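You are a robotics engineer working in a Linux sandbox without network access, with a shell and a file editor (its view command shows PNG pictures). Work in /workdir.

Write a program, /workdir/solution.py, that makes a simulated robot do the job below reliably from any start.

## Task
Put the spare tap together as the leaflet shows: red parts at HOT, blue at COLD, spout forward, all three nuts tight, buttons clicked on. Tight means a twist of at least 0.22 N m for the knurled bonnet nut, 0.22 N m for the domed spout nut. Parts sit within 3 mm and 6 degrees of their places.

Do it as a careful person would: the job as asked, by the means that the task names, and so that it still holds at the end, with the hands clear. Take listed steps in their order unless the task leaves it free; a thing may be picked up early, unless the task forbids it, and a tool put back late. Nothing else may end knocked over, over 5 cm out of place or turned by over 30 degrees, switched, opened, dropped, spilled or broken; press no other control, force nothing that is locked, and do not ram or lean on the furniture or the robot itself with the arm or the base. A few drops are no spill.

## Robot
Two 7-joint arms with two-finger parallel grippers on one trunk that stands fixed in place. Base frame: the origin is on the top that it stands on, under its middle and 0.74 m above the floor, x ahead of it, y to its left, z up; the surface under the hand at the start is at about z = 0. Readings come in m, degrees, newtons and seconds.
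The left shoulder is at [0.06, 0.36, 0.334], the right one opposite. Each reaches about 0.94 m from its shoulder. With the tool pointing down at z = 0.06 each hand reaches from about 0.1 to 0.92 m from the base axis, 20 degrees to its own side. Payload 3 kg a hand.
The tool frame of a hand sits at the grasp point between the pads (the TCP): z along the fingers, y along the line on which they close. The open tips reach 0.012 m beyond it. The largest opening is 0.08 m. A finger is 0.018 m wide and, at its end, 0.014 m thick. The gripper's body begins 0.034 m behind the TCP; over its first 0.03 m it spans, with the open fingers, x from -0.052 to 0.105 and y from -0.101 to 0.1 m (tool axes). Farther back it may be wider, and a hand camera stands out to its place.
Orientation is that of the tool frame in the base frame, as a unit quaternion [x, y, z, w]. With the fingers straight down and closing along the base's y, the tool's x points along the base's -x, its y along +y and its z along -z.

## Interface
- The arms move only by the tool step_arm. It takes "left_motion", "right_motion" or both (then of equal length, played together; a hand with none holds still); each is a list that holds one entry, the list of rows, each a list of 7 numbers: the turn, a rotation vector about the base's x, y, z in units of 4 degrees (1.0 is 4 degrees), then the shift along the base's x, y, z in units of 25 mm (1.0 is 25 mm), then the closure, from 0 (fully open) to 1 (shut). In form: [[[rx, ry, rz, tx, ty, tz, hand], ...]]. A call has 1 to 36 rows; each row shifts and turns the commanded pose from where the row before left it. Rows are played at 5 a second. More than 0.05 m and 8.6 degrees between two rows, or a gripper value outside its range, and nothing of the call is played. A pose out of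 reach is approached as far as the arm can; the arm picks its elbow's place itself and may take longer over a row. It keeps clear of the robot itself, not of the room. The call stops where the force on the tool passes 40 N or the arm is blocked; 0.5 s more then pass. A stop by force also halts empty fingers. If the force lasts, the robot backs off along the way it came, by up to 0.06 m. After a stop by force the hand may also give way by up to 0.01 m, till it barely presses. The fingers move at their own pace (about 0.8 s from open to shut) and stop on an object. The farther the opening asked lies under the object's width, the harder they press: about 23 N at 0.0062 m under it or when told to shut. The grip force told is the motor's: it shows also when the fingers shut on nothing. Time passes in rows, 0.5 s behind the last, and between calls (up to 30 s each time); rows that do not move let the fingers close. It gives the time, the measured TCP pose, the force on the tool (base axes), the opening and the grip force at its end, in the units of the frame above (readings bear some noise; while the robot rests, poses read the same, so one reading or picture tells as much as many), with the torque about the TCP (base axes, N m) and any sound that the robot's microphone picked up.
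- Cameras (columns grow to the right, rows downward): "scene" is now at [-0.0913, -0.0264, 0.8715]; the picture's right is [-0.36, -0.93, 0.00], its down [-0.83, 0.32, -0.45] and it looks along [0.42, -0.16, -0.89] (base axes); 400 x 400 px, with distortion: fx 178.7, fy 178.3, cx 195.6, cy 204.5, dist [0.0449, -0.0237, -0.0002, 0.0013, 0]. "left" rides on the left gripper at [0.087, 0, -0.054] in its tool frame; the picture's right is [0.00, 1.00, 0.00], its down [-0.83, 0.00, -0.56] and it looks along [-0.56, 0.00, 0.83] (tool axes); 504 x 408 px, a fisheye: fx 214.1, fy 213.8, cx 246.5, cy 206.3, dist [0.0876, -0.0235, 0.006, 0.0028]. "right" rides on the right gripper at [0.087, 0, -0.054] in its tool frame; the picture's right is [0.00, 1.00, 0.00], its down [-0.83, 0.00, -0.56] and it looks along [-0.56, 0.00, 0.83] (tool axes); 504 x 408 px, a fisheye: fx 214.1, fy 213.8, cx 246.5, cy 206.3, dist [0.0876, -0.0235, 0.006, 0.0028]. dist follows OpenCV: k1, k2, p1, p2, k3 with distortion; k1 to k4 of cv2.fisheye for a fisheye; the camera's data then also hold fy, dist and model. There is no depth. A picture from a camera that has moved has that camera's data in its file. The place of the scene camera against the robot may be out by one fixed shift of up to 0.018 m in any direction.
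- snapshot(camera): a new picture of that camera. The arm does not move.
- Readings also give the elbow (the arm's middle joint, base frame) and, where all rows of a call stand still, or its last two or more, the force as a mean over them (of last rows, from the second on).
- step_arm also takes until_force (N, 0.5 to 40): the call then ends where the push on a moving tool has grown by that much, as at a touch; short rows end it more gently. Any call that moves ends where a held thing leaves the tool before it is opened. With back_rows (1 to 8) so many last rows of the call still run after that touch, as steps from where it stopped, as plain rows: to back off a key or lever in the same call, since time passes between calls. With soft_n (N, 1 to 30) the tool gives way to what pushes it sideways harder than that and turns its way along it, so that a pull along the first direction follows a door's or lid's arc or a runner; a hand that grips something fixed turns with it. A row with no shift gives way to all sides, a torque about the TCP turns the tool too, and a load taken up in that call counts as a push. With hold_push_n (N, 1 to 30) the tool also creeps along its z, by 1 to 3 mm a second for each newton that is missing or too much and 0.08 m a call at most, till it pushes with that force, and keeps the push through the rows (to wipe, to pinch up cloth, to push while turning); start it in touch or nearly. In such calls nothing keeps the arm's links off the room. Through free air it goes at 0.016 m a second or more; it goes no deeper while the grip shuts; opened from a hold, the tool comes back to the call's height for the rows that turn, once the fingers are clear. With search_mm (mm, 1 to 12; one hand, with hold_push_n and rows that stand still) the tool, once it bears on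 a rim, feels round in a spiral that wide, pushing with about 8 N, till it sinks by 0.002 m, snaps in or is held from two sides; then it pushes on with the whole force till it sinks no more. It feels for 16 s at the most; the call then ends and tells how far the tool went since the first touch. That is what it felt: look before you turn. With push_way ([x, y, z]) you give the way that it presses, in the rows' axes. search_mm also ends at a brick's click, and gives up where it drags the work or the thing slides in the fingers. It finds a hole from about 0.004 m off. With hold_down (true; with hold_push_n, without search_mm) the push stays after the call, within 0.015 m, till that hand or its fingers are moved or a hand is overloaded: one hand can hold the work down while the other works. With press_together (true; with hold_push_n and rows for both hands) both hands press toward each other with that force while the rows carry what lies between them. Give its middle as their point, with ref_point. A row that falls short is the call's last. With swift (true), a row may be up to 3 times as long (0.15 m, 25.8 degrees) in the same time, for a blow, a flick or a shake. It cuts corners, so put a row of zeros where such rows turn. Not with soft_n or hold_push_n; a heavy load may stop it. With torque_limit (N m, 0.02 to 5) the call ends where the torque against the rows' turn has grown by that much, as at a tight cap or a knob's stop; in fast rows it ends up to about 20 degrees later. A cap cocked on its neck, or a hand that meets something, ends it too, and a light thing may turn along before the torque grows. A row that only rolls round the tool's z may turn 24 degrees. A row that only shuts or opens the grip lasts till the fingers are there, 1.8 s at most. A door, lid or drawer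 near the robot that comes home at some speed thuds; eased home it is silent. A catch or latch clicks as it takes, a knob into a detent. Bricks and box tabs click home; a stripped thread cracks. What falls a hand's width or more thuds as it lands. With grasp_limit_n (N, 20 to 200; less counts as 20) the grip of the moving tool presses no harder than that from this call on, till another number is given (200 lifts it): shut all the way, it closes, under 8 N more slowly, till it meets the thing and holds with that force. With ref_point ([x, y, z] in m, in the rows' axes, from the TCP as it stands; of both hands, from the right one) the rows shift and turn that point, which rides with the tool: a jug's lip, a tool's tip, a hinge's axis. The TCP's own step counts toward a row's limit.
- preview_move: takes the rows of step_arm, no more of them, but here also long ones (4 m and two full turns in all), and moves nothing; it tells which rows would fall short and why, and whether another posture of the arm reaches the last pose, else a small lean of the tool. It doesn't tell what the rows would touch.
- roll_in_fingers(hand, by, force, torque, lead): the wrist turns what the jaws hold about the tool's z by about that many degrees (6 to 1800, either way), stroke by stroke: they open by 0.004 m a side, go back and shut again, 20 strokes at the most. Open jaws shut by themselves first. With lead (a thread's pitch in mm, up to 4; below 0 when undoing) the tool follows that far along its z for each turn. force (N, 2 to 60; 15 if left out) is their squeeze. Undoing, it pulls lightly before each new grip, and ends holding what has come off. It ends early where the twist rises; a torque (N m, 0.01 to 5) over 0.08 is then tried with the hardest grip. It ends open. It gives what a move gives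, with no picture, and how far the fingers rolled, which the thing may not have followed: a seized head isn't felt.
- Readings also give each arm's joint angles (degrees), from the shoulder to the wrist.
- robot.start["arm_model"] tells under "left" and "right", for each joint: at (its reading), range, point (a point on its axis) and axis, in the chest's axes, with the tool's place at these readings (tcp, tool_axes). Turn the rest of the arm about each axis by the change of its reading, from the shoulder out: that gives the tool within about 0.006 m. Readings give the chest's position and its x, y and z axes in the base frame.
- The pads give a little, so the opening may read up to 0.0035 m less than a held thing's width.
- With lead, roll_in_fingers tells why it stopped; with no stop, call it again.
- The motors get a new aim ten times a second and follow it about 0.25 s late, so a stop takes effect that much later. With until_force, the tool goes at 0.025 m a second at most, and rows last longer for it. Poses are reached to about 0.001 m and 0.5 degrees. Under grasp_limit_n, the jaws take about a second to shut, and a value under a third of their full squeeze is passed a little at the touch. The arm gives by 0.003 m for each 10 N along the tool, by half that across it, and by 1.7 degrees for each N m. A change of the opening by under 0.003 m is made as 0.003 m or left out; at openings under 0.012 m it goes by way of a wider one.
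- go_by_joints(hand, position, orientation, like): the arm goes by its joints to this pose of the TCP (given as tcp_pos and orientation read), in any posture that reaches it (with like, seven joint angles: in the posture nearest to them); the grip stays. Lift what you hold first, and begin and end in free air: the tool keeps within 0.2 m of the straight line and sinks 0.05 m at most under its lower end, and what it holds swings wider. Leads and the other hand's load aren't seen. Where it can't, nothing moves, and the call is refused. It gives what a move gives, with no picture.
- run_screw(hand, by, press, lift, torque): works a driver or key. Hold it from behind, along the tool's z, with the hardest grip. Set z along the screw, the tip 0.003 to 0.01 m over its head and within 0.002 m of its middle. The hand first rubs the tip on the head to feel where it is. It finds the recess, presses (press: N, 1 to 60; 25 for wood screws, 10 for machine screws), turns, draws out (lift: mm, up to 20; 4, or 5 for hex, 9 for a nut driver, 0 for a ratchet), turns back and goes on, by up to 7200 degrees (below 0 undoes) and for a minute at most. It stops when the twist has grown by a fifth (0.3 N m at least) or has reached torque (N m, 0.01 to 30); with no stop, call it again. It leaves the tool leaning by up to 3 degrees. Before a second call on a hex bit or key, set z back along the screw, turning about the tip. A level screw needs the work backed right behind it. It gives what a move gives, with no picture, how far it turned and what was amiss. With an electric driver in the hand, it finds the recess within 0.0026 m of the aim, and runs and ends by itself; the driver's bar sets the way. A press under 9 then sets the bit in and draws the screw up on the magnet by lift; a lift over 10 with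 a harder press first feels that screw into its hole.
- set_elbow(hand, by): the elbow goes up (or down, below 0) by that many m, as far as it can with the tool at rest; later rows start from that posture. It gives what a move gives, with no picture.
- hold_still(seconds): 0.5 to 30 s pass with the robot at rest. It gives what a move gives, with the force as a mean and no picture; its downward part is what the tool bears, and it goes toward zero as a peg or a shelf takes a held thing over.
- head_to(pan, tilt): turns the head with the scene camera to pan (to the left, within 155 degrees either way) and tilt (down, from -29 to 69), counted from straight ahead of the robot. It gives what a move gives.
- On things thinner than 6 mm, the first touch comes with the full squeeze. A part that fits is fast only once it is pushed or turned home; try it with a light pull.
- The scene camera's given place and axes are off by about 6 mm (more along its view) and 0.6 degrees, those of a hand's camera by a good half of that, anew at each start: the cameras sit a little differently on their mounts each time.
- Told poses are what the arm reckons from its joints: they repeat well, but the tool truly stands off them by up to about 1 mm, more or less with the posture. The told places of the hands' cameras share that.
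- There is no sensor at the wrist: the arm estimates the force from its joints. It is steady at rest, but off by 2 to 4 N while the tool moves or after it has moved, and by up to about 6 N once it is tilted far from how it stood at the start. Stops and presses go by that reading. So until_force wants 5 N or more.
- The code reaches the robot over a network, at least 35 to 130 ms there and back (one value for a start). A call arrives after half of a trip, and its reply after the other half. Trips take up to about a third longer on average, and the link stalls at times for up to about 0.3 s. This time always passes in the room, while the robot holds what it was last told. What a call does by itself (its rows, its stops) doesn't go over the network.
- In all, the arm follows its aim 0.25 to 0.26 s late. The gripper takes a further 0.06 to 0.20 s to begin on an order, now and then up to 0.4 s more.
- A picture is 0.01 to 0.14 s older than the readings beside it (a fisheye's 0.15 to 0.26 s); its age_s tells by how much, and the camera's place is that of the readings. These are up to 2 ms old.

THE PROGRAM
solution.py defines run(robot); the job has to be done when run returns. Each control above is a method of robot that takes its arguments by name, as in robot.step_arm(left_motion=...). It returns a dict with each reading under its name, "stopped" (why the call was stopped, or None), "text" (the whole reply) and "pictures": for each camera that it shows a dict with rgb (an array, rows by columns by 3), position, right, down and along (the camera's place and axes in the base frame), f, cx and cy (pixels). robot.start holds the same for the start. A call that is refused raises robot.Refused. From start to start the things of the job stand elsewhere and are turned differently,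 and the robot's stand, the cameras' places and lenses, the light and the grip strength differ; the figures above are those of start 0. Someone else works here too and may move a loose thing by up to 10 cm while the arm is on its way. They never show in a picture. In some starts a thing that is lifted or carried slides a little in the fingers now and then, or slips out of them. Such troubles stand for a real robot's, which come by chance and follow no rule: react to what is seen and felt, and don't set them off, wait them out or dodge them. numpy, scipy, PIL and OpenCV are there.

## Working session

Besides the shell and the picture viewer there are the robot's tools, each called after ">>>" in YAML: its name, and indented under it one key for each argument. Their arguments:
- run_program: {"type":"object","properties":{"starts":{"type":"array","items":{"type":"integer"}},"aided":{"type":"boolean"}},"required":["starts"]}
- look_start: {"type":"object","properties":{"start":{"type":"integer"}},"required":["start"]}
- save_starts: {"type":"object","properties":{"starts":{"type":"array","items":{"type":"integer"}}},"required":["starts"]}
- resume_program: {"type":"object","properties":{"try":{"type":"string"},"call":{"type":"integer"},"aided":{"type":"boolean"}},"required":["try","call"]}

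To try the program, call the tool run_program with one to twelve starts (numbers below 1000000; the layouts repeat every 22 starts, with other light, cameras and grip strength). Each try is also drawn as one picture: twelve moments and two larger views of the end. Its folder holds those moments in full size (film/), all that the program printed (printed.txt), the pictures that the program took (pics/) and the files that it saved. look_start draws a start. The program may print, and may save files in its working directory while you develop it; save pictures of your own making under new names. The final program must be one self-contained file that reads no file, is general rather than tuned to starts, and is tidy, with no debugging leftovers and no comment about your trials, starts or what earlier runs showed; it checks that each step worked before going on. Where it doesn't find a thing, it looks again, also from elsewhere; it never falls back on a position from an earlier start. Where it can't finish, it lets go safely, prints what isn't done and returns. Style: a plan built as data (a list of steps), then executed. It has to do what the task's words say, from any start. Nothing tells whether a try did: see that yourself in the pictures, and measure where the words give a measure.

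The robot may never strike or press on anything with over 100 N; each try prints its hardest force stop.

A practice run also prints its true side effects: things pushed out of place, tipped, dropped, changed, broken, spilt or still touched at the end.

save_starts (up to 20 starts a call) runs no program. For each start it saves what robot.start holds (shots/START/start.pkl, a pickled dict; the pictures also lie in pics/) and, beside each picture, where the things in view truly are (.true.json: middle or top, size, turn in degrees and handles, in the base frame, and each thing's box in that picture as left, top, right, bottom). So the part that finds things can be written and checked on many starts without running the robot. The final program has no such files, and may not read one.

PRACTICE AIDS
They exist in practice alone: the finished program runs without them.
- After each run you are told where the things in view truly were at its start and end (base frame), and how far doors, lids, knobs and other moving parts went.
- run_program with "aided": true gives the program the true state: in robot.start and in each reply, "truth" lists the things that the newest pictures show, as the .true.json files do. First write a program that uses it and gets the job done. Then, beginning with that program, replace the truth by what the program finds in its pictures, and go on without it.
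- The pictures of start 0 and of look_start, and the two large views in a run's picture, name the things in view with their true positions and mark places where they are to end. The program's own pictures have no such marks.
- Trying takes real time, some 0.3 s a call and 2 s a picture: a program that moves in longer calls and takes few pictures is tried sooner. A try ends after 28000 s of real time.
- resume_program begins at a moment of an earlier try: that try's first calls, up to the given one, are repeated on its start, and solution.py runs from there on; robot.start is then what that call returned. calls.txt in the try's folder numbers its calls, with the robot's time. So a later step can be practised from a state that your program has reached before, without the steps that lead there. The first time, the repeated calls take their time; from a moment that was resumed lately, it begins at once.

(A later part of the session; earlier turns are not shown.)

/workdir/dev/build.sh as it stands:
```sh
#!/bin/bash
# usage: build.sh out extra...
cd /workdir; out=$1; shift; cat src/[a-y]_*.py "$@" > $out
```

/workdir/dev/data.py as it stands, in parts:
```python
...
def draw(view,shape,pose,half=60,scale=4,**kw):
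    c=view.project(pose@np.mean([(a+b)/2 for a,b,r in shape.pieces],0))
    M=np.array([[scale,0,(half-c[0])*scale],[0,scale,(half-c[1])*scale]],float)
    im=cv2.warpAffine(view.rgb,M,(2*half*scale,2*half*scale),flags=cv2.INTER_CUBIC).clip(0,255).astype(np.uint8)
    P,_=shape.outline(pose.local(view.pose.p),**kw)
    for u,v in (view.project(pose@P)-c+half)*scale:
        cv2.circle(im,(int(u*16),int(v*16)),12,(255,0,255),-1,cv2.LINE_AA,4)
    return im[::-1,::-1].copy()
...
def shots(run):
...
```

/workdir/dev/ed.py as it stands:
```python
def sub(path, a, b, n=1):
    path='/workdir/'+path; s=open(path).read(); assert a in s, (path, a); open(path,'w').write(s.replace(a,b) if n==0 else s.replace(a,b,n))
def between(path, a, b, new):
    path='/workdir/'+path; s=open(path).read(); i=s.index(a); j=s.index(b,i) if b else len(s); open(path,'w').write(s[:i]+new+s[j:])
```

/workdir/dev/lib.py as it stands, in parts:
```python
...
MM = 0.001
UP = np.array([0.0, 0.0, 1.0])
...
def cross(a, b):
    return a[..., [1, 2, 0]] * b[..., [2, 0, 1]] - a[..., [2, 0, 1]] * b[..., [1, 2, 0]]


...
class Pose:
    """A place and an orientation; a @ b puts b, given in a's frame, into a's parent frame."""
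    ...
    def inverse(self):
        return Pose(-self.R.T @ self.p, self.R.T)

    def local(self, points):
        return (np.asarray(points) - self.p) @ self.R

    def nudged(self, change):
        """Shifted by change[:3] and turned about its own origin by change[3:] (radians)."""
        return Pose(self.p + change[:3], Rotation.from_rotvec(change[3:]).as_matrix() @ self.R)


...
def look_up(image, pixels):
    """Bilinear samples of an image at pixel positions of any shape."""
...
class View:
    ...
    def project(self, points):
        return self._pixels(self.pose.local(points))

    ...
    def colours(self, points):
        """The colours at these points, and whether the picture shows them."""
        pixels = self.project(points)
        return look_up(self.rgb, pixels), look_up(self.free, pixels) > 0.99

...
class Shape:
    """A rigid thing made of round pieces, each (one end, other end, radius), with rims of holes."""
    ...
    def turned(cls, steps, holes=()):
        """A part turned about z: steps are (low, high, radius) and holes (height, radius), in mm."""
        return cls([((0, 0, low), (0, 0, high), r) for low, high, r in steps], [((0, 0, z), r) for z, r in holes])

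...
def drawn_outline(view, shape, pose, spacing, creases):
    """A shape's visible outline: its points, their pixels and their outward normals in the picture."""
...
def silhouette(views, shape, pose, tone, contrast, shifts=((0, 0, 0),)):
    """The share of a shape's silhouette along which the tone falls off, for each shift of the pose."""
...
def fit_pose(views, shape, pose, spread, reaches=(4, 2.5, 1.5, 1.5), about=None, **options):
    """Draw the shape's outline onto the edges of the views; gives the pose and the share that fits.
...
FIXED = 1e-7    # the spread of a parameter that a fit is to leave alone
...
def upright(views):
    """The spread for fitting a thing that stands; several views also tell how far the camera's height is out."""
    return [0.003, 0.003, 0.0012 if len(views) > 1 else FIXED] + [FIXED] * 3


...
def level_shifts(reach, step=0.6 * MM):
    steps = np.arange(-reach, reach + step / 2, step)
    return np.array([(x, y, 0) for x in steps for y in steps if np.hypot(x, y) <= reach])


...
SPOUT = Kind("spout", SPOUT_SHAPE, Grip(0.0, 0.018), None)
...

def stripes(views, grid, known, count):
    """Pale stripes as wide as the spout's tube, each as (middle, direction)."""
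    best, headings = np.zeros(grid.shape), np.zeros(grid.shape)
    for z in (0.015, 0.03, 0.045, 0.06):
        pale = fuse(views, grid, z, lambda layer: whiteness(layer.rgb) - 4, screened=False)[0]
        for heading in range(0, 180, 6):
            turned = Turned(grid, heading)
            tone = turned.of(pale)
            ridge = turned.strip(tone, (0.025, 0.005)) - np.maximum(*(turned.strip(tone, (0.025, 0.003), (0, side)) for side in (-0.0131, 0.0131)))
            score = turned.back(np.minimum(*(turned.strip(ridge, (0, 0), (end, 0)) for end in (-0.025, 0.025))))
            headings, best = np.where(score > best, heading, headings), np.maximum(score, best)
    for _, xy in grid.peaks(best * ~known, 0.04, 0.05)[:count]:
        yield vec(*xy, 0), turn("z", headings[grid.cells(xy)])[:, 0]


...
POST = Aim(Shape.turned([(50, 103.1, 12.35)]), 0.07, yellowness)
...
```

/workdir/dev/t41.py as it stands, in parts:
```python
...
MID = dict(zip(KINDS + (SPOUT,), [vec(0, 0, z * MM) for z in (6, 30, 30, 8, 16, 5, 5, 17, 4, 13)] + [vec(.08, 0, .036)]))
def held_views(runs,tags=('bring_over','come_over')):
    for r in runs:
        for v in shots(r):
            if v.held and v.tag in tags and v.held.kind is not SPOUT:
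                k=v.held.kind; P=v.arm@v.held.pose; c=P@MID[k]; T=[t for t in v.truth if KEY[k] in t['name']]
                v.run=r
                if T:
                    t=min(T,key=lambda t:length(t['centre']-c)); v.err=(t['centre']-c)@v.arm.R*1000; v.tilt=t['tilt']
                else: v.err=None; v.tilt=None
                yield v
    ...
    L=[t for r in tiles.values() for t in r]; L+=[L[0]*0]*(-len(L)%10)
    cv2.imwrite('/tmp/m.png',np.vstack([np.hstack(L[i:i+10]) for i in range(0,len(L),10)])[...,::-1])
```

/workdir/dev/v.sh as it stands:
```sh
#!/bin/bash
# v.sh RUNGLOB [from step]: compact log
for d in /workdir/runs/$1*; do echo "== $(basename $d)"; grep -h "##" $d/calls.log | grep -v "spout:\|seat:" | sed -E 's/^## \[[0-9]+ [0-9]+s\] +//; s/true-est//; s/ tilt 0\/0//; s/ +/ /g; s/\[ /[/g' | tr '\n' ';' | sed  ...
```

```bash
cd /workdir; dev/v.sh 040 10 | cut -c1-2200
```

```text
== 040_start0
 10 diverter at the post;close diverter [310.1 28. ] right lean0 0.85 moved [-0.7 0.5] [0.6 -0.5 0. ];held [-0.4 -0.5 -0. ] tilt 1/0 op7.0;held [-0.9 0.8 -1.1] tilt 1/0 op7.0;held [-0.8 1.3 -1.1] tilt 1/0 op7.0;port [0.6 -0.5];foot 0.6 [-0.9 -0.4 0.7] ;done [-0.7 1.3 0. ];
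 11 bearing ring at the post;close bearing ring [333.3 -319.5] right lean10 0.97 moved [-0.1 -1. ] [-0.2 0.5 0. ];held [-0.2 0.5 -1. ] op37.1;held [-0.6 1.3 -0.1] op37.1;held [-0.2 0.7 -0.1] op37.1;port [0.3 -0.8];foot -0.0 [0.1 -1.9 -0.4] ;done [-0.5 0.5 0. ];
 12 spout at the post;close spout [236.3 -549.1] right lean24 0.42 moved [0.6 -0.1] [0.2 0.9 0.6] tilt 16/16 yaw 159.0/162;held [1.8 0.1 1.8] tilt 17/16 yaw 159.0/162 op17.6;scan [360.2 -637.1 20.2];set aside spout [321.3 -570.6 0.8];close spout [321.3 -570.6] right lean11 0.91 moved [1.3 0.1] [-1.4 0.3 2.5] tilt 11/11 yaw 30.0/30;held [-0.4 0.3 2.5] tilt 11/11 yaw 30.0/30 op17.6;held [0.8 0.7 1.9] tilt 2/0 yaw -90.0/270 op17.6;port [0.4 -1.2];held [0.4 -0.1 2. ] tilt 2/0 yaw -90.0/270 op17.6;held [0.4 -0.1 2. ] tilt 2/0 yaw -90.0/270 op17.6;held [0.4 -0.1 2. ] tilt 2/0 yaw -90.0/270 op17.6;held [0.4 0.9 3. ] tilt 2/0 yaw -90.0/270 op17.6;NOTHOME [-1.6 0.9 -3. ] tilt 3/0 yaw -90.0/270;finished;

== 040_start11
 10 diverter at the post;close diverter [389.4 -225.4] right lean0 0.84 moved [0.8 -0.3] [0.9 0.7 0. ];held [-0.1 0.7 -0. ] tilt 1/0 op7.0;held [0.2 1.4 -0.1] tilt 1/0 op7.0;held [0.7 0.5 -0.1] tilt 1/0 op7.0;port [0.4 -0.9];foot 0.5 [1.6 0.8 1.4] ;done [1.3 0.4 0. ];
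 11 bearing ring at the post;close bearing ring [189.2 -462.6] right lean40 0.98 moved [0. -0.4] [0.8 -0.1 0. ];held [-0.2 0.9 -0. ] op35.7;set aside bearing ring [360.5 -156. 0. ];close bearing ring [360.5 -156. ] right lean0 0.96 moved [-1.5 -0.3] [0.1 1.3 0. ];held [1.1 0.3 -0. ] op36.8;held [1.2 0.4 -0.1] op36.8;held [0.7 -0.5 -0.1] op36.8;port [-0.3 -0.8];foot -0.0 [0.8 0.3 -0.2] ;done [1.1 0.3 0. ];
 12 spout at the post;close spout [326.8 -538.8] right lean10 1.01 moved [-0.9 -1.4] [2.4 -0.1 0.8] tilt 168/168 yaw 96.0/-83;held [1.9 0.6 0.8] tilt 168/168 yaw 96.0/-83 op17.7;pass right 190 stations 39.0 114.0 roll 12;held [1.4 1.3 -0.6] tilt 83/83 yaw -88.0/-72 op17.4;pass left 100 stations 114.0 39.0 roll -88;held [0.1 0.4 -1.4] tilt 41/41 yaw -90.0/-79 op17.4;pass right 190 stations 39.0 114.0 roll 102;held [1.8 -0.1 -1.4] tilt 19/19 yaw -90.0/268 op17.1;pass left 100 stations 114.0 39.0 roll 2;held [1.5 0.8 -0.6] tilt 54/54 yaw -90.0/256 op17.4;scan [377.5 -59.2 22. ];set aside spout [298.1 -59.8 2.3];close spout [298.1 -59.8] right lean10 0.66 moved [-0. -0.8] [-0. 1.5 0.7] tilt 11/10 yaw 90.0/89;held [-0. 0.5 0.7] tilt 11/10 yaw 90.0/89 op17.4;held [0.9 0. -0.1] tilt 3/0 yaw -119.0/240 op17.4;port [-0. 0.1];held [1.1 0.6 1. ] tilt 3/0 yaw -119.0/240 op17.4;held [1.1 0.6 1. ] tilt 3/0 yaw -119.0/240 op17.4;held [1.1 -0.4 1. ] tilt 3/0 yaw -119.0/240 op17.4;held [0.1 0.6 0.4] tilt 3/0 yaw -120.0/240 op17.4;NOTHOME [10.8 40.6 14. ] tilt 3/0 yaw -120.0/-90;finished;

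== 040_start14
 10 diverter at the post;close diverter [444.7 22.8] right lean0 0.80 moved [1. 0.7] [-0.7 0.5 0. ];held [-0.7 -0.5 -0. ] tilt 1/0 op6.7;held [-0.6 0. -0.1] op6.7;held [-0.5 -0.5 -0.1] op6.7;port [0.1 0.1];foot 0.5 [-0.4 0.6 1.8] ;done [-0.6 0.3 0. ];
 11 bearing ring at the post;close bearing ring [197.8 -343. ] right lean45 0.96 moved [0.7 1. ] [-0.5 -0. 0. ];held [-0.4 -0.8 0. ] op36.7;set aside bearing ring [360.1 -668.2 0. ];close bearing ring [360.1 -668.2] right lean0 0.97 moved [-0.6 -0.4] [0.5 0.6 0. ];held [1.5 0.6 -0. ] op37.0;held [0.4 1. -0.1] op37.0;held [0.5 1.5 0.9] op37.0;port [-0.9 -0.2];foot 0.0 [-0.4 -0.2 2.1] ;done [0.4 0.6 -0. ];
 12 spout at the post;scan [321.7 -569.6 29.6];close spout [366.7 -503.5] right lean19 0.54 moved [0.6 -0.7] [0.5 0.8 3.2] tilt 17/18 yaw -34.0/-33;held [0.5 0.8 2.2] tilt 17/18 yaw -34.0/-33 op17.5;held [1.9 0.3 3.2] tilt 2/0 yaw -101.0/260 op17.5;port [-0. -0.4];held [2.3 1.7 3. ] tilt 2/0 yaw -100.0/260 op17.5;held [2.3 0.7 3.8] tilt 2/0 yaw -100.0/260 op17.5;held [2.3 0.7 3.9] tilt 1/0 yaw -100.0/260 op17.5;held [1.3 0.7 4.2] tilt 1/0 yaw -100.0/260 op17.5;NOTHOME [9.5 52.6 -53. ] tilt 111/0 yaw 132.0/270;finished;

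== 040_start2
 10 diverter at the post;close diverter [255.6 -301.4] right lean30 0.89 moved [-0.4 0.3] [-0.2 0.1 0. ];held [-0.2 0.1 0. ] tilt 1/0 op6.5;set aside diverter [360.1 -556.1 -0. ];close diverter [360.1 -556.1] right lean0 0.80 moved [-0.4 -0.1] [-0.7 0.2 0. ];held [-0.7 0.2 -0. ] op6.5;held [-1. 0.2 -1.1] op6.8;held [-0.3 0. -1.1] op6.8;port [0.4 -0.4];foot 1.5 [-0.9 0.5 0.2] ;done [-0.8 0.4 0. ];
 11 bearing ring at the post;11 Trouble: no arm finds a way to the bearing ring @ carry_out:1973 > fetch:1781 > take:1578;
 11 bearing ring at the post;11 Trouble: no arm finds a way to the bearing ring @ carry_out:1973 > fetch:1781 > take:1578;
 12 spout at the post;close spout [266.8 -558.1] right lean28 0.58 moved [-0.1 0.1] [-0.9 0.6 1.7] tilt 13/14 yaw 175.0/175;held [0.1 1.6 1.7] tilt 13/14 yaw 175.0/175 op17.5;pass right 140 stations 39.0 115.0 roll 155;held [-0.5 -1. -1.1] tilt 87/85 yaw -89.0/252 op17.3;pass left 150 stations 115.0 39.0 roll 5;held [-1.5 -1. -0.2] tilt 82/81 yaw -90.0/252 op17.5;scan [376.1 -604. 21. ];set aside spout [309.8 -643.3 2.2];close spout [309.8 -643.3] right lean11 0.59 moved [-0.5 -0.3] [-0. 0.5 2.2] tilt 11/11 yaw 120.0/119;held [-0. -0.5 1.2] tilt 11/11 yaw 120.0/119 op17.5;held [0.4 0.4 1.8] tilt 2/0 yaw -89.0/-90 op17.5;port [0.3 -0.1];held [0.4 0.1 2. ] tilt 2/0 yaw -90.0/-90 op17.5;held [0.4 0.4 0.8] tilt 2/0 yaw -90.0/270 op17.5;held [0.4 0.1 1. ] tilt 2/0 yaw -89.0/-90 op17.5;held [0.6 -0.1 2.4] tilt 3/0 yaw -89.0/-90 op17.5;NOTHOME [-1.6 0.1 16. ] tilt 4/0 yaw -90.0/-90;finished;

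== 040_start5
 10 diverter at the post;scan [237.8 194.7 14.2];close diverter [236.5 194. ] right lean0 0.75 moved [0.5 0.4] [-0. -0.4 0. ];10 Trouble: the right arm was stopped: stopped in row 5 (right hand): the held thing left the tool; the commanded pose is now the measured one @ carry_out:1973 > fetch:1781 > take:1594 > move:1086 > follow:1081;scan [237. 194.4 54.3];
 10 diverter at the post;close diverter [240.7 195.6] right lean0 0.75 moved [0.3 0.5] [0. -0.1 0. ];held [0. -0.1 -0. ] tilt 1/0 op7.2;held [-0.6 0.2 -0.1] tilt 1/0 op7.2;held [0.6 0.6 -0.1] tilt 1/0 op7.2;port [0.6 -0.5];foot 0.6 [0.8 -1.5 1.6] ;done [-0.1 0.4 0. ];
 11 bearing ring at the post;close bearing ring [156.1 -152.5] right lean20 0.98 moved [-0.1 -0.1] [-0.1 0.6 0. ];held [-0.2 0.1 -0. ] op36.7;held [-1.5 -1.6 -1.1] tilt 3/0 op36.4;held [-1.5 -3.1 -1.1] tilt 3/0 op36.4;port [0.9 -0.8];11 Trouble: the bearing ring at the post does not go in @ carry_out:1975 > lower:2095 > lower:1906;set aside bearing ring [376.1 -508.1 -0. ];
 11 bearing ring at the post;close bearing ring [376.1 -508.1] right lean0 0.97 moved [-3.4 -1.7] [0.3 -0.2 0. ];held [0.3 -1.2 -0. ] op36.9;held [-0.6 0.2 -0.1] op36.9;held [-0.5 -1.1 0.9] op36.9;port [0.5 -0.4];foot 0.0 [1. -0.4 2. ] ;done [-0. 0.3 0. ];
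 12 spout at the post;close spout [253.1 -433.8] left lean9 0.36 moved [0.8 -1.3] [0.8 0.9 -0.1] tilt 14/14 yaw 179.0/180;12 Trouble: the left arm was stopped: stopped in row 4 (left hand): the held thing left the tool; the commanded pose is now the measured one @ carry_out:1973 > fetch:1781 > take:1594 > move:1086 > follow:1081;scan [255.1 -356.2 66. ];
 12 spout at the post;12 Trouble: no arm finds a way to the spout @ carry_out:1973 > fetch:1781 > take:1578;finished;

== 040_start7
 10 diverter at the post;close diverter [338.6 -117.6] right lean0 0.85 moved [0.4 -0.5] [1.1 0.1 0. ];held [1.1 0.1 -0. ] op6.5;held [0.9 0.4 -1.1] op6.5;held [0.5 -0.4 -0.1] op6.5;port [0.1 -0.4];foot -0.1 [0.3 -1.1 0.4] ;done [1.5 -0. 0. ];
 11 bearing ring at the post;close bearing ring [310.8 -222.7] right lean10 0.96 moved [0.3 -0.8] [0.9 -0.5 0. ];held [1.9 -0.5 -1. ] op36.7;held [1.1 0.9 -1.1] op36.7;held [1.5 0.6 -1.1] op36.7;port [1.3 0.3];foot -22.8 [0.1 -1.1 1.9] ;done [0.2 -0.6 0. ];
 12 spout at the post;scan [247.4 -359.6 29.2];close spout [191.3 -308.8] right lean26 0.76 moved [-0.6 1.4] [1.2 -0.3 -0.1] tilt 5/5 yaw 48.0/47;held [1.7 -1.5 0.8] tilt 4/5 yaw 48.0/47 op17.5;
```

```bash
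cd /workdir/dev; export OMP_NUM_THREADS=1; cat > t48.py <<'E'
from t41 import *
rows=[]
for r in sys.argv[1:]:
    V=[v for v in shots(r) if v.step==12 and v.held and v.tag in('come_over','spout')][-5:]
    L=[]
    for v in V:
        im=draw(v,Shape(([((0,0,0),(0,0,29.8),18.85)]),[((0,0,0),13.8),((0,0,29.8),13.8)]),v.arm@v.held.pose,half=90,scale=2,spacing=5*MM)[40:320,40:320]
        cv2.putText(im,f"{v.run if 0 else r} z{(v.arm@v.held.pose).p[2]*1000:.0f}",(2,12),0,.4,(255,255,0),1); L.append(im)
    if L: rows.append(np.hstack(L+[L[0]*0]*(5-len(L))))
cv2.imwrite('/tmp/m.png',np.vstack(rows)[...,::-1])
E
python t48.py 040_start{0,2,11,14}
```

```text
(no output)
```

View /tmp/m.png

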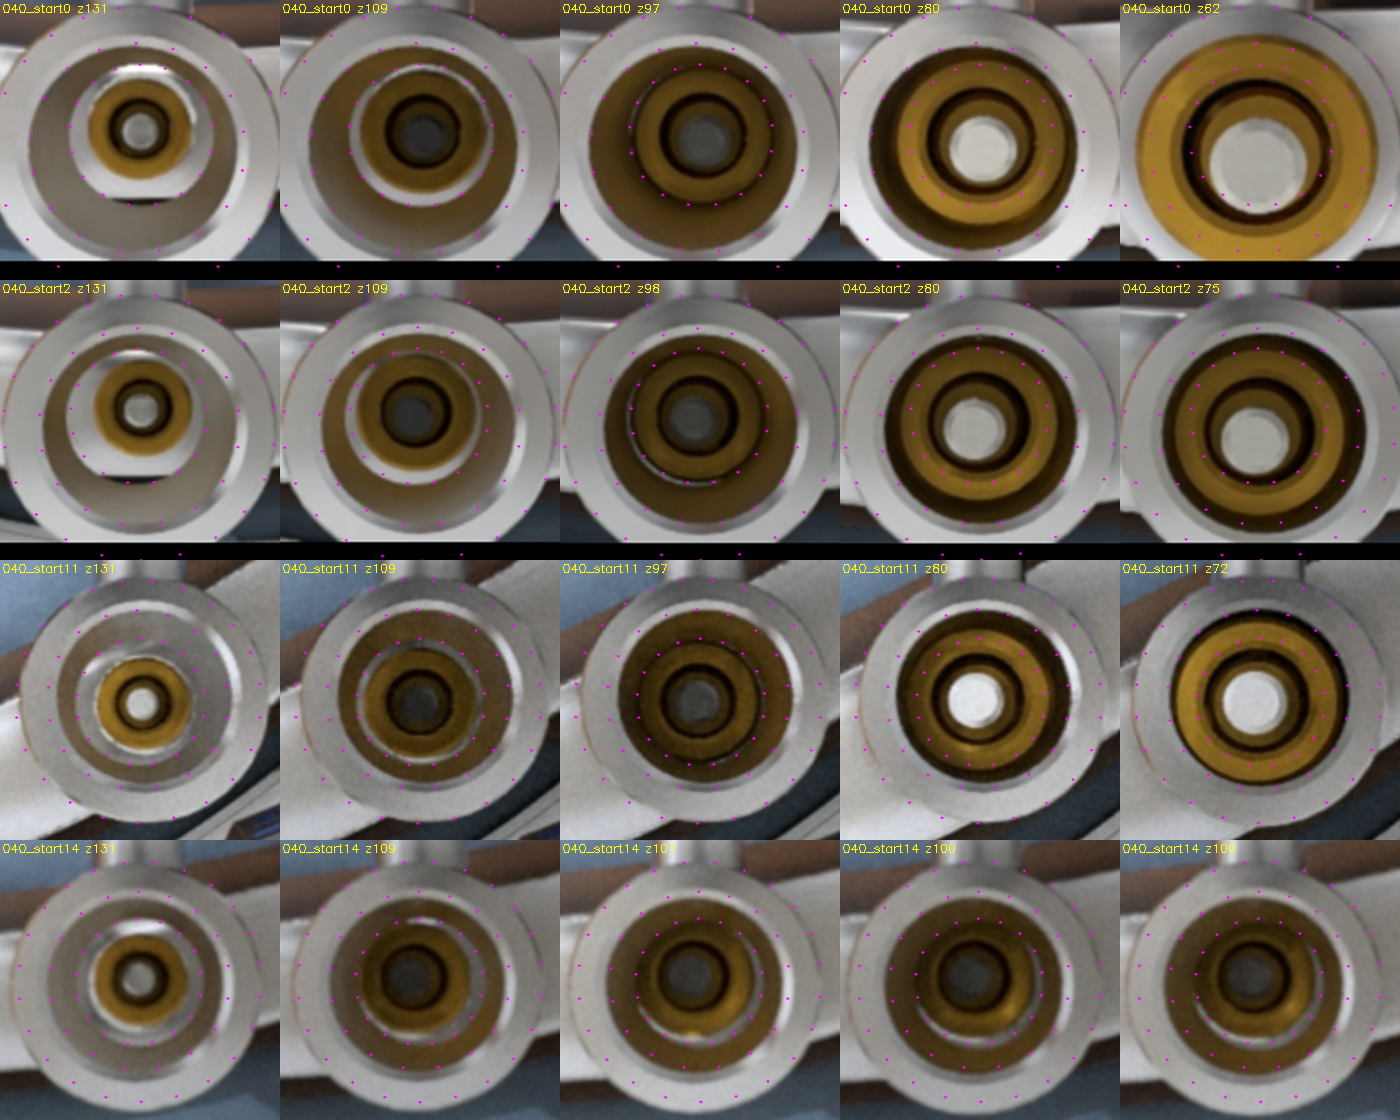

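```bash
cd /workdir; grep -n -A1 "lower" runs/040_start5/calls.log | sed -n 8,20p | cut -c1-520; echo; grep -n -A1 "lower" runs/040_start7/calls.log | sed -n 4,12p | cut -c1-520; grep -n "would fall" runs/040_start5/calls.log | tail -3 | cut -c1-300;  grep -n "would fall" runs/040_start2/calls.log | tail -2 | cut -c1-300; grep " spout r" runs/040_start{2,11}/calls.log | cut -c1-220
```

```text
212:218 321 lower r 2 rz0 dz0.0 c1.00 {'hold_push_n': 8, 'search_mm': 4, 'push_way': [0, 0, -1]} [ 389.7 -149.8  114. ] F [ 0.8 -0.7  2.5] Tz0.12 op36.2 gf21 ['stopped in row 2 (right hand): it sank and bears again, or i'] 
213-   TEXT 
214:## [218 321s] 11 Trouble: the bearing ring at the post does not go in @ carry_out:1975 > lower:2095 > lower:1906
215-219 323  r 6 rz0 dz50.0 c1.00  [ 389.6 -149.6  164. ] F [-0.6 -0.5  2.9] Tz-0.06 op36.2 gf22  
--
253:255 368 lower r 3 rz0 dz-22.0 c1.00  [ 389.3 -150.3  122.4] F [-0.4 -2.1  2.2] Tz0.11 op36.9 gf23  
254:256 372 lower r 15 rz0 dz-21.1 c1.00 {'until_force': 6.0} [ 389.5 -150.1  101.1] F [ 1.  -0.4  2. ] Tz0.05 op36.9 gf23  
255-## [256 372s]   foot 0.0 [ 1.  -0.4  2. ] 

--
151:154 224 lower r 3 rz0 dz-22.0 c1.00  [ 439.5 -199.3  123.4] F [ 0.9 -0.9  0.6] Tz0.06 op36.7 gf43  
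152:155 225 lower r 15 rz0 dz-21.1 c1.00 {'until_force': 6.0} [ 439.2 -200.   117.4] F [1.4 0.  1.9] Tz0.07 op36.7 gf43 ['stopped in row 7 (right hand): the force on the tool changed'] 
153:156 227 lower r 11 rz0 dz-15.0 c1.00 {'until_force': 6.0} [ 439.1 -200.2  117.2] F [ 0.6 -0.4  1.3] Tz0.01 op36.7 gf43 ['stopped in row 3 (right hand): the force on the tool changed'] 
154:157 231 lower r 2 rz0 dz0.0 c1.00 {'hold_push_n': 8, 'search_mm': 4, 'push_way': [0, 0, -1]} [ 438.8 -200.8   79.6] F [ 0.1 -1.1  1.9] Tz0.09 op36.7 gf43 ['stopped in row 2 (right hand): it sank and bears again, or i'] 
155-   TEXT 
271:272 preview_move {} ['left hand would fall short: row 4, 5 (row 4: the arm would meet the other arm; short by 0.01 m and 0.0 degrees; no clear posture reaches the last pose from here; it does with the tool turned by [-21.0']
272:273 preview_move {} ['left hand would fall short: row 5, 6 (row 5: the arm would meet the other arm; short by 0.01 m and 0.0 degrees; no clear posture reaches the last pose from here; it does with the tool turned by [-15.0']
303:305 preview_move {} ['left hand would fall short: row 16, 17, 18, 19 (row 16: the arm would meet the other arm; short by 0.049 m and 0.0 degrees; another posture of the arm reaches the last pose)']
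184:187 preview_move {} ['left hand would fall short: row 22, 23, 24, 25 (row 22: the arm would meet the other arm; short by 0.039 m and 4.0 degrees; no clear posture reaches the last pose from here)']
185:188 preview_move {} ['left hand would fall short: row 22, 23, 24, 25 (row 22: the arm would meet the other arm; short by 0.05 m and 3.0 degrees; no clear posture reaches the last pose from here)']
runs/040_start2/calls.log:288 424 spout r 12 rz-0 dz-22.2 c1.00 {'until_force': 6} [ 353.2 -199.6  150.1] F [-0.7  1.9 -2.2] Tz0.11 op17.5 gf44  
runs/040_start2/calls.log:289 424 spout r 1 rz0 dz0.0 c1.00  [ 353.2 -199.6  150.1] F [-0.7  2.  -2.2] Tz0.10 op17.5 gf44  
runs/040_start2/calls.log:291 426 spout r 6 rz-0 dz-12.0 c1.00 {'until_force': 6} [ 353.2 -199.4  138.6] F [ 0.3  1.4 -2.8] Tz0.07 op17.5 gf44  
runs/040_start2/calls.log:292 427 spout r 1 rz0 dz0.0 c1.00  [ 353.2 -199.5  137.7] F [ 0.2  1.4 -2.9] Tz0.07 op17.5 gf44  
runs/040_start2/calls.log:294 430 spout r 10 rz0 dz-18.3 c1.00 {'until_force': 6} [ 352.9 -200.   120.1] F [-0.1  1.3 -1.7] Tz0.18 op17.5 gf44  
runs/040_start2/calls.log:295 430 spout r 1 rz0 dz0.0 c1.00  [ 352.8 -200.   120.2] F [-0.4  1.2 -2. ] Tz0.19 op17.5 gf44  
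runs/040_start2/calls.log:297 432 spout r 9 rz-0 dz-18.0 c1.00 {'until_force': 6} [ 352.  -201.   114.9] F [-3.3  0.5 -2. ] Tz0.18 op17.5 gf44 ['stopped in row 5 (right hand): the force on the tool changed'] 
runs/040_start2/calls.log:298 433 spout r 1 rz0 dz0.0 c1.00  [ 352.  -200.9  114.9] F [-3.   0.4 -2.3] Tz0.18 op17.5 gf44  
runs/040_start2/calls.log:300 434 spout r 1 rz0 dz0.0 c0.65  [ 353.4 -200.3  116. ] F [-0.7  0.5  0.1] Tz0.06 op28.3 gf0  
runs/040_start2/calls.log:301 436 spout r 6 rz0 dz50.0 c0.65  [ 352.7 -200.7  165.5] F [-1.1 -0.1 -0.5] Tz0.04 op28.3 gf0  
runs/040_start11/calls.log:317 485 spout r 12 rz0 dz-22.1 c1.00 {'until_force': 6} [ 363.5 -355.6  150. ] F [ 0.8 -0.1 -1.2] Tz0.23 op17.4 gf34  
runs/040_start11/calls.log:318 486 spout r 1 rz0 dz0.0 c1.00  [ 363.5 -355.7  150. ] F [ 0.7 -0.1 -1.2] Tz0.23 op17.4 gf34  
runs/040_start11/calls.log:320 488 spout r 7 rz0 dz-12.0 c1.00 {'until_force': 6} [ 363.6 -355.4  137.9] F [ 0.5 -0.3 -0.6] Tz0.13 op17.4 gf34  
runs/040_start11/calls.log:321 489 spout r 1 rz0 dz0.0 c1.00  [ 363.7 -355.4  138.1] F [ 0.6 -0.4 -0.7] Tz0.14 op17.4 gf34  
runs/040_start11/calls.log:323 491 spout r 9 rz0 dz-17.0 c1.00 {'until_force': 6} [ 363.8 -355.9  121. ] F [-0.3 -0.5 -0.1] Tz0.24 op17.4 gf34  
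runs/040_start11/calls.log:324 492 spout r 1 rz0 dz0.0 c1.00  [ 363.8 -355.9  121.1] F [-0.4 -0.6 -0.3] Tz0.25 op17.4 gf34  
runs/040_start11/calls.log:326 494 spout r 10 rz0 dz-18.0 c1.00 {'until_force': 6} [ 363.2 -355.7  111.9] F [ 1.3 -0.4 -1.2] Tz0.06 op17.4 gf34 ['stopped in row 8 (right hand): the force on the tool changed'] 
runs/040_start11/calls.log:327 495 spout r 1 rz0 dz0.0 c1.00  [ 363.4 -355.5  111.9] F [0.1 0.7 0.9] Tz0.07 op17.4 gf33  
runs/040_start11/calls.log:329 496 spout r 1 rz0 dz0.0 c0.65  [ 363.4 -355.6  111.9] F [ 0.7 -0.3  0.6] Tz0.06 op27.5 gf0  
runs/040_start11/calls.log:330 498 spout r 6 rz0 dz50.0 c0.65  [ 373.7 -355.9  161.6] F [ 0.6  0.  -0.9] Tz0.15 op27.5 gf0  
```

```bash
cd /workdir; export OMP_NUM_THREADS=1; PYTHONPATH=dev python - <<'E'
from ed import *
between('src/b_wfit.py','def silhouette','def robust_fit','''def silhouette(views, shape, pose, tone, contrast, shifts=((0, 0, 0),)):
    """The share of a shape's silhouette along which the tone falls off, or any colour changes, for each shift of the pose."""
    total, count = 0.0, 8.0
    for view in views:
        points, _, normals = drawn_outline(view, shape, pose, 2 * MM, False)
        pixels = view.project(pose @ points + np.asarray(shifts)[:, None])
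        inside, outside = (look_up(view.rgb, pixels + side * normals) for side in (-1.5, 1.5))
        step = tone(inside) - tone(outside) if tone else np.sqrt(np.linalg.norm(inside - outside, axis=-1))
        shown = look_up(view.free, pixels + 1.5 * normals) > 0.99
        total = total + (shown * np.clip(step / contrast, -0.3, 1)).sum(1)
        count = count + shown.sum(1)
    return total / count


''')
E
dev/build.sh dev/lib.py; cd dev; cat > t49.py <<'E'
from t41 import *
def circ(z,r): return Shape.turned([(z-.02,z,r)])
OUT=circ(29.8,18.85)
prof=[]
for r in sys.argv[1:]:
    for v in [v for v in shots(r) if v.step==12 and v.held and v.tag in('come_over','spout')][-5:][:2]:
        P=v.arm@v.held.pose
        # bore top first
        sh=(level_shifts(.005,.3*MM)[:,None]+np.outer(np.arange(-.006,.0061,.001),UP)).reshape(-1,3)
        sc=silhouette([v],circ(29.8,18.85),P,None,12,sh)+silhouette([v],circ(28.5,13.8),P,whiteness,-.6,sh)
        P=P+sh[sc.argmax()]
        P,share=fit_pose([v],OUT,P,[.002]*3+[FIXED]*3,(2,1.5))
        a=np.radians(np.arange(0,360,3)); rr=np.arange(6,21,.1)*MM
        pts=P@np.stack([np.outer(rr,np.cos(a)),np.outer(rr,np.sin(a)),np.full((len(rr),len(a)),.0298)],-1)
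        rgb,shown=v.colours(pts); prof.append(rgb.clip(0,255).astype(np.uint8))
        print(r,(P.p-(v.arm@v.held.pose).p)*1000,share,P.local(v.pose.p)*1000)
cv2.imwrite('/tmp/m.png',cv2.resize(np.hstack(prof),None,fx=1.5,fy=3)[...,::-1])
E
python t49.py 040_start{0,2,11,14}
```

```text
040_start0 [ 0.09 -0.61  0.04] 0.29634329676628113 [ 4.96 -2.05 90.45]
040_start0 [ 0.07 -0.59  0.04] 0.37332481145858765 [ 4.98 -2.01 90.47]
040_start2 [ 0.66  0.09 -0.24] 0.34907248616218567 [ 5.15  0.03 94.8 ]
040_start2 [ 0.62 -0.22 -0.67] 0.30495956540107727 [ 4.89  0.08 94.92]
040_start11 [0.36 0.97 0.77] 0.48747849464416504 [-1.91 -0.5  99.02]
040_start11 [0.33 1.16 0.53] 0.4362652003765106 [-2.23 -0.46 98.92]
040_start14 [ 0.82 -1.13  1.42] 0.34478887915611267 [-0.19 -0.36 99.29]
040_start14 [ 0.3  -0.45 -0.17] 0.2262180596590042 [ -0.97  -0.14 100.67]
```

View /tmp/m.png

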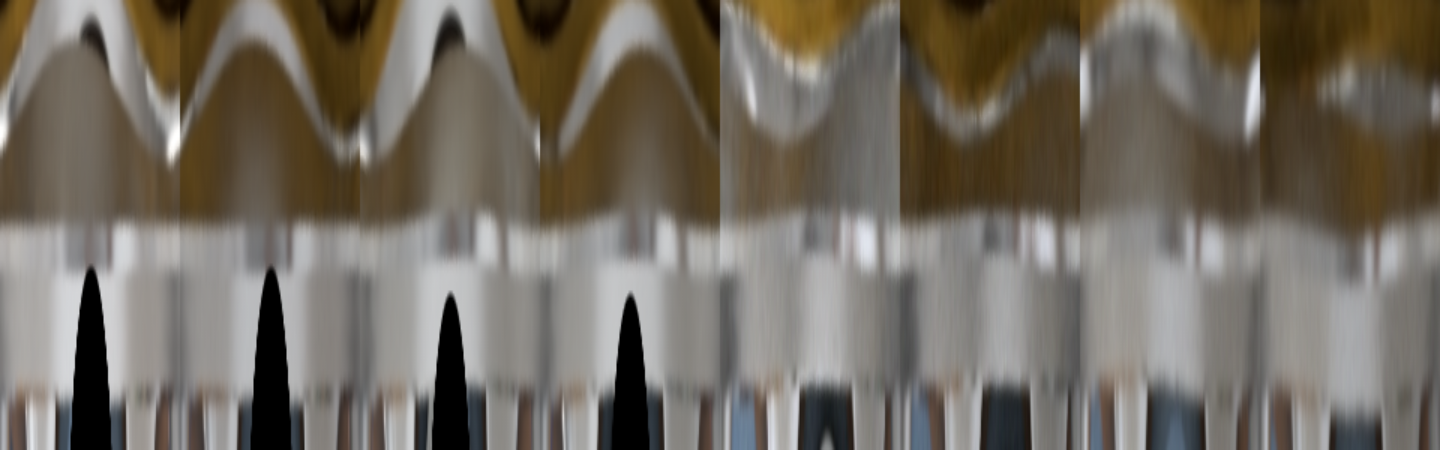

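```bash
cd /workdir; export OMP_NUM_THREADS=1; cat >> src/e_spout.py <<'E'
def hub_in_view(view, pose):
    """The spout's pose from a look down its bore, or None: the top rims give the hub's place, the bottom rim its lean."""
    shifts = (level_shifts(0.007, 0.4 * MM)[:, None] + np.outer(np.arange(-0.01, 0.0101, MM), UP)).reshape(-1, 3)
    pose = pose + shifts[silhouette([view], HUB_TOP, pose, None, 12, shifts).argmax()]
    pose, share = fit_pose([view], HUB_TOP, pose, [0.001] * 3 + [FIXED] * 3, (1.5, 1.5))
    shifts = level_shifts(0.004, 0.15 * MM)
    scores = silhouette([view], HUB_FOOT, pose, goldenness, -0.6, shifts) + silhouette([view], HUB_FOOT, pose, whiteness, 0.8, shifts)
    top = Pose(pose @ (UP * SPOUT.height))
    lean = np.concatenate([np.zeros(3), cross(shifts[scores.argmax()], UP) / SPOUT.height])
    DEBUG[:] = share, scores.max()
    return top.nudged(lean) @ top.inverse() @ pose if share > 0.2 else None
DEBUG=[]

E
PYTHONPATH=dev python - <<'E'
from ed import *
sub('src/e_spout.py','''

def stripes(''','''HUB_TOP = Shape.turned([(28.3, 29.8, 18.85)], [(29.8, 14.9), (28.3, 13.6)])
HUB_FOOT = Shape.turned([(0.9, 1.0, 13.6)])     # the opening, as it shows through the bore


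def stripes(''')
E
dev/build.sh dev/lib.py; cd dev; cat > t49.py <<'E'
from t41 import *
import lib
rows=[]
for r in sys.argv[1:]:
    L=[]
    for v in [v for v in shots(r) if v.step==12 and v.held and v.tag in('come_over','spout')][-5:][:3]:
        P0=v.arm@v.held.pose; t0=time.time(); P=hub_in_view(v,P0)
        if P is None: print('none',lib.DEBUG); continue
        print(r,'z%.0f'%(P0.p[2]*1000),P0.local(P.p)*1000,'lean',P0.R.T@P.R[:,2]*57.3,np.array(lib.DEBUG),'%.1fs'%(time.time()-t0))
        v2=copy.copy(v); 
        A,sh=fit_pose([v],POST.shape,Pose(P0.p*(1,1,0)),upright([v]),(4,2.5,1.5),creases=False,tone=yellowness,spacing=.7*MM,lowest=.1)
        print('    post-hub',P0.R.T@(A.p-P.p*(1,1,0))*1000,'%.2f'%sh)
        im=draw(v,Shape.turned([(0,29.8,18.85)],[(29.8,14.9),(28.3,13.6),(1,13.6)][1:]),P,half=90,scale=2,spacing=3*MM)[40:320,40:320]; L.append(im)
    rows+=L
rows+=[rows[0]*0]*(-len(rows)%6)
cv2.imwrite('/tmp/m.png',cv2.resize(np.vstack([np.hstack(rows[i:i+6]) for i in range(0,len(rows),6)]),None,fx=.85,fy=.85)[...,::-1])
E
python t49.py 040_start{0,2,11,14}
```

```text
040_start0 z131 [ 0.31 -0.11  1.18] lean [-0.48  1.54 57.28] [0.36 0.78] 0.9s
    post-hub [-0.65  0.38  0.  ] 0.26
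040_start0 z109 [-0.02 -0.13  0.68] lean [-0.19  1.54 57.28] [0.47 1.53] 0.8s
    post-hub [-0.05  0.24  0.  ] 0.16
040_start0 z97 [0.26 0.71 0.48] lean [-0.77 -0.19 57.29] [0.45 0.37] 0.8s
    post-hub [ 0.32 -0.92 -0.  ] 0.10
040_start2 z131 [-0.01  1.   -0.14] lean [-0.78 -1.92 57.26] [0.39 0.72] 0.8s
    post-hub [ 0.24 -1.56  0.  ] 0.18
040_start2 z109 [-0.13  1.06 -0.55] lean [-0.48 -1.63 57.27] [0.43 1.21] 0.9s
    post-hub [ 0.27 -0.33  0.  ] 0.35
040_start2 z98 [-0.98  1.55 -0.18] lean [ 0.97 -3.36 57.19] [0.5  0.79] 0.8s
    post-hub [ 1.42 -1.13 -0.01] 0.15
040_start11 z131 [-0.22  0.43  1.01] lean [ 0.98 -2.65 57.23] [0.35 0.55] 0.9s
    post-hub [ 0.2  -0.36  0.  ] 0.20
040_start11 z109 [-0.04  0.19  0.28] lean [ 0.97 -2.66 57.23] [0.39 1.37] 0.8s
    post-hub [-0.37 -0.02  0.  ] 0.19
040_start11 z97 [-0.01 -0.68  0.12] lean [ 1.   -0.98 57.28] [0.4  0.37] 0.8s
    post-hub [ 0.03  1.78 -0.  ] 0.10
040_start14 z131 [-0.25 -0.26  1.62] lean [-1.19  2.22 57.24] [0.32 0.66] 0.9s
    post-hub [ 0.9 -0.1 -0. ] 0.19
040_start14 z109 [-0.18 -0.52  1.48] lean [-1.41  1.89 57.25] [0.35 0.71] 0.7s
    post-hub [0.42 1.29 0.  ] 0.20
040_start14 z101 [-0.73 -0.2   1.94] lean [-0.56  2.05 57.26] [0.36 0.57] 0.7s
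    post-hub [1.24 1.12 0.  ] 0.24
```

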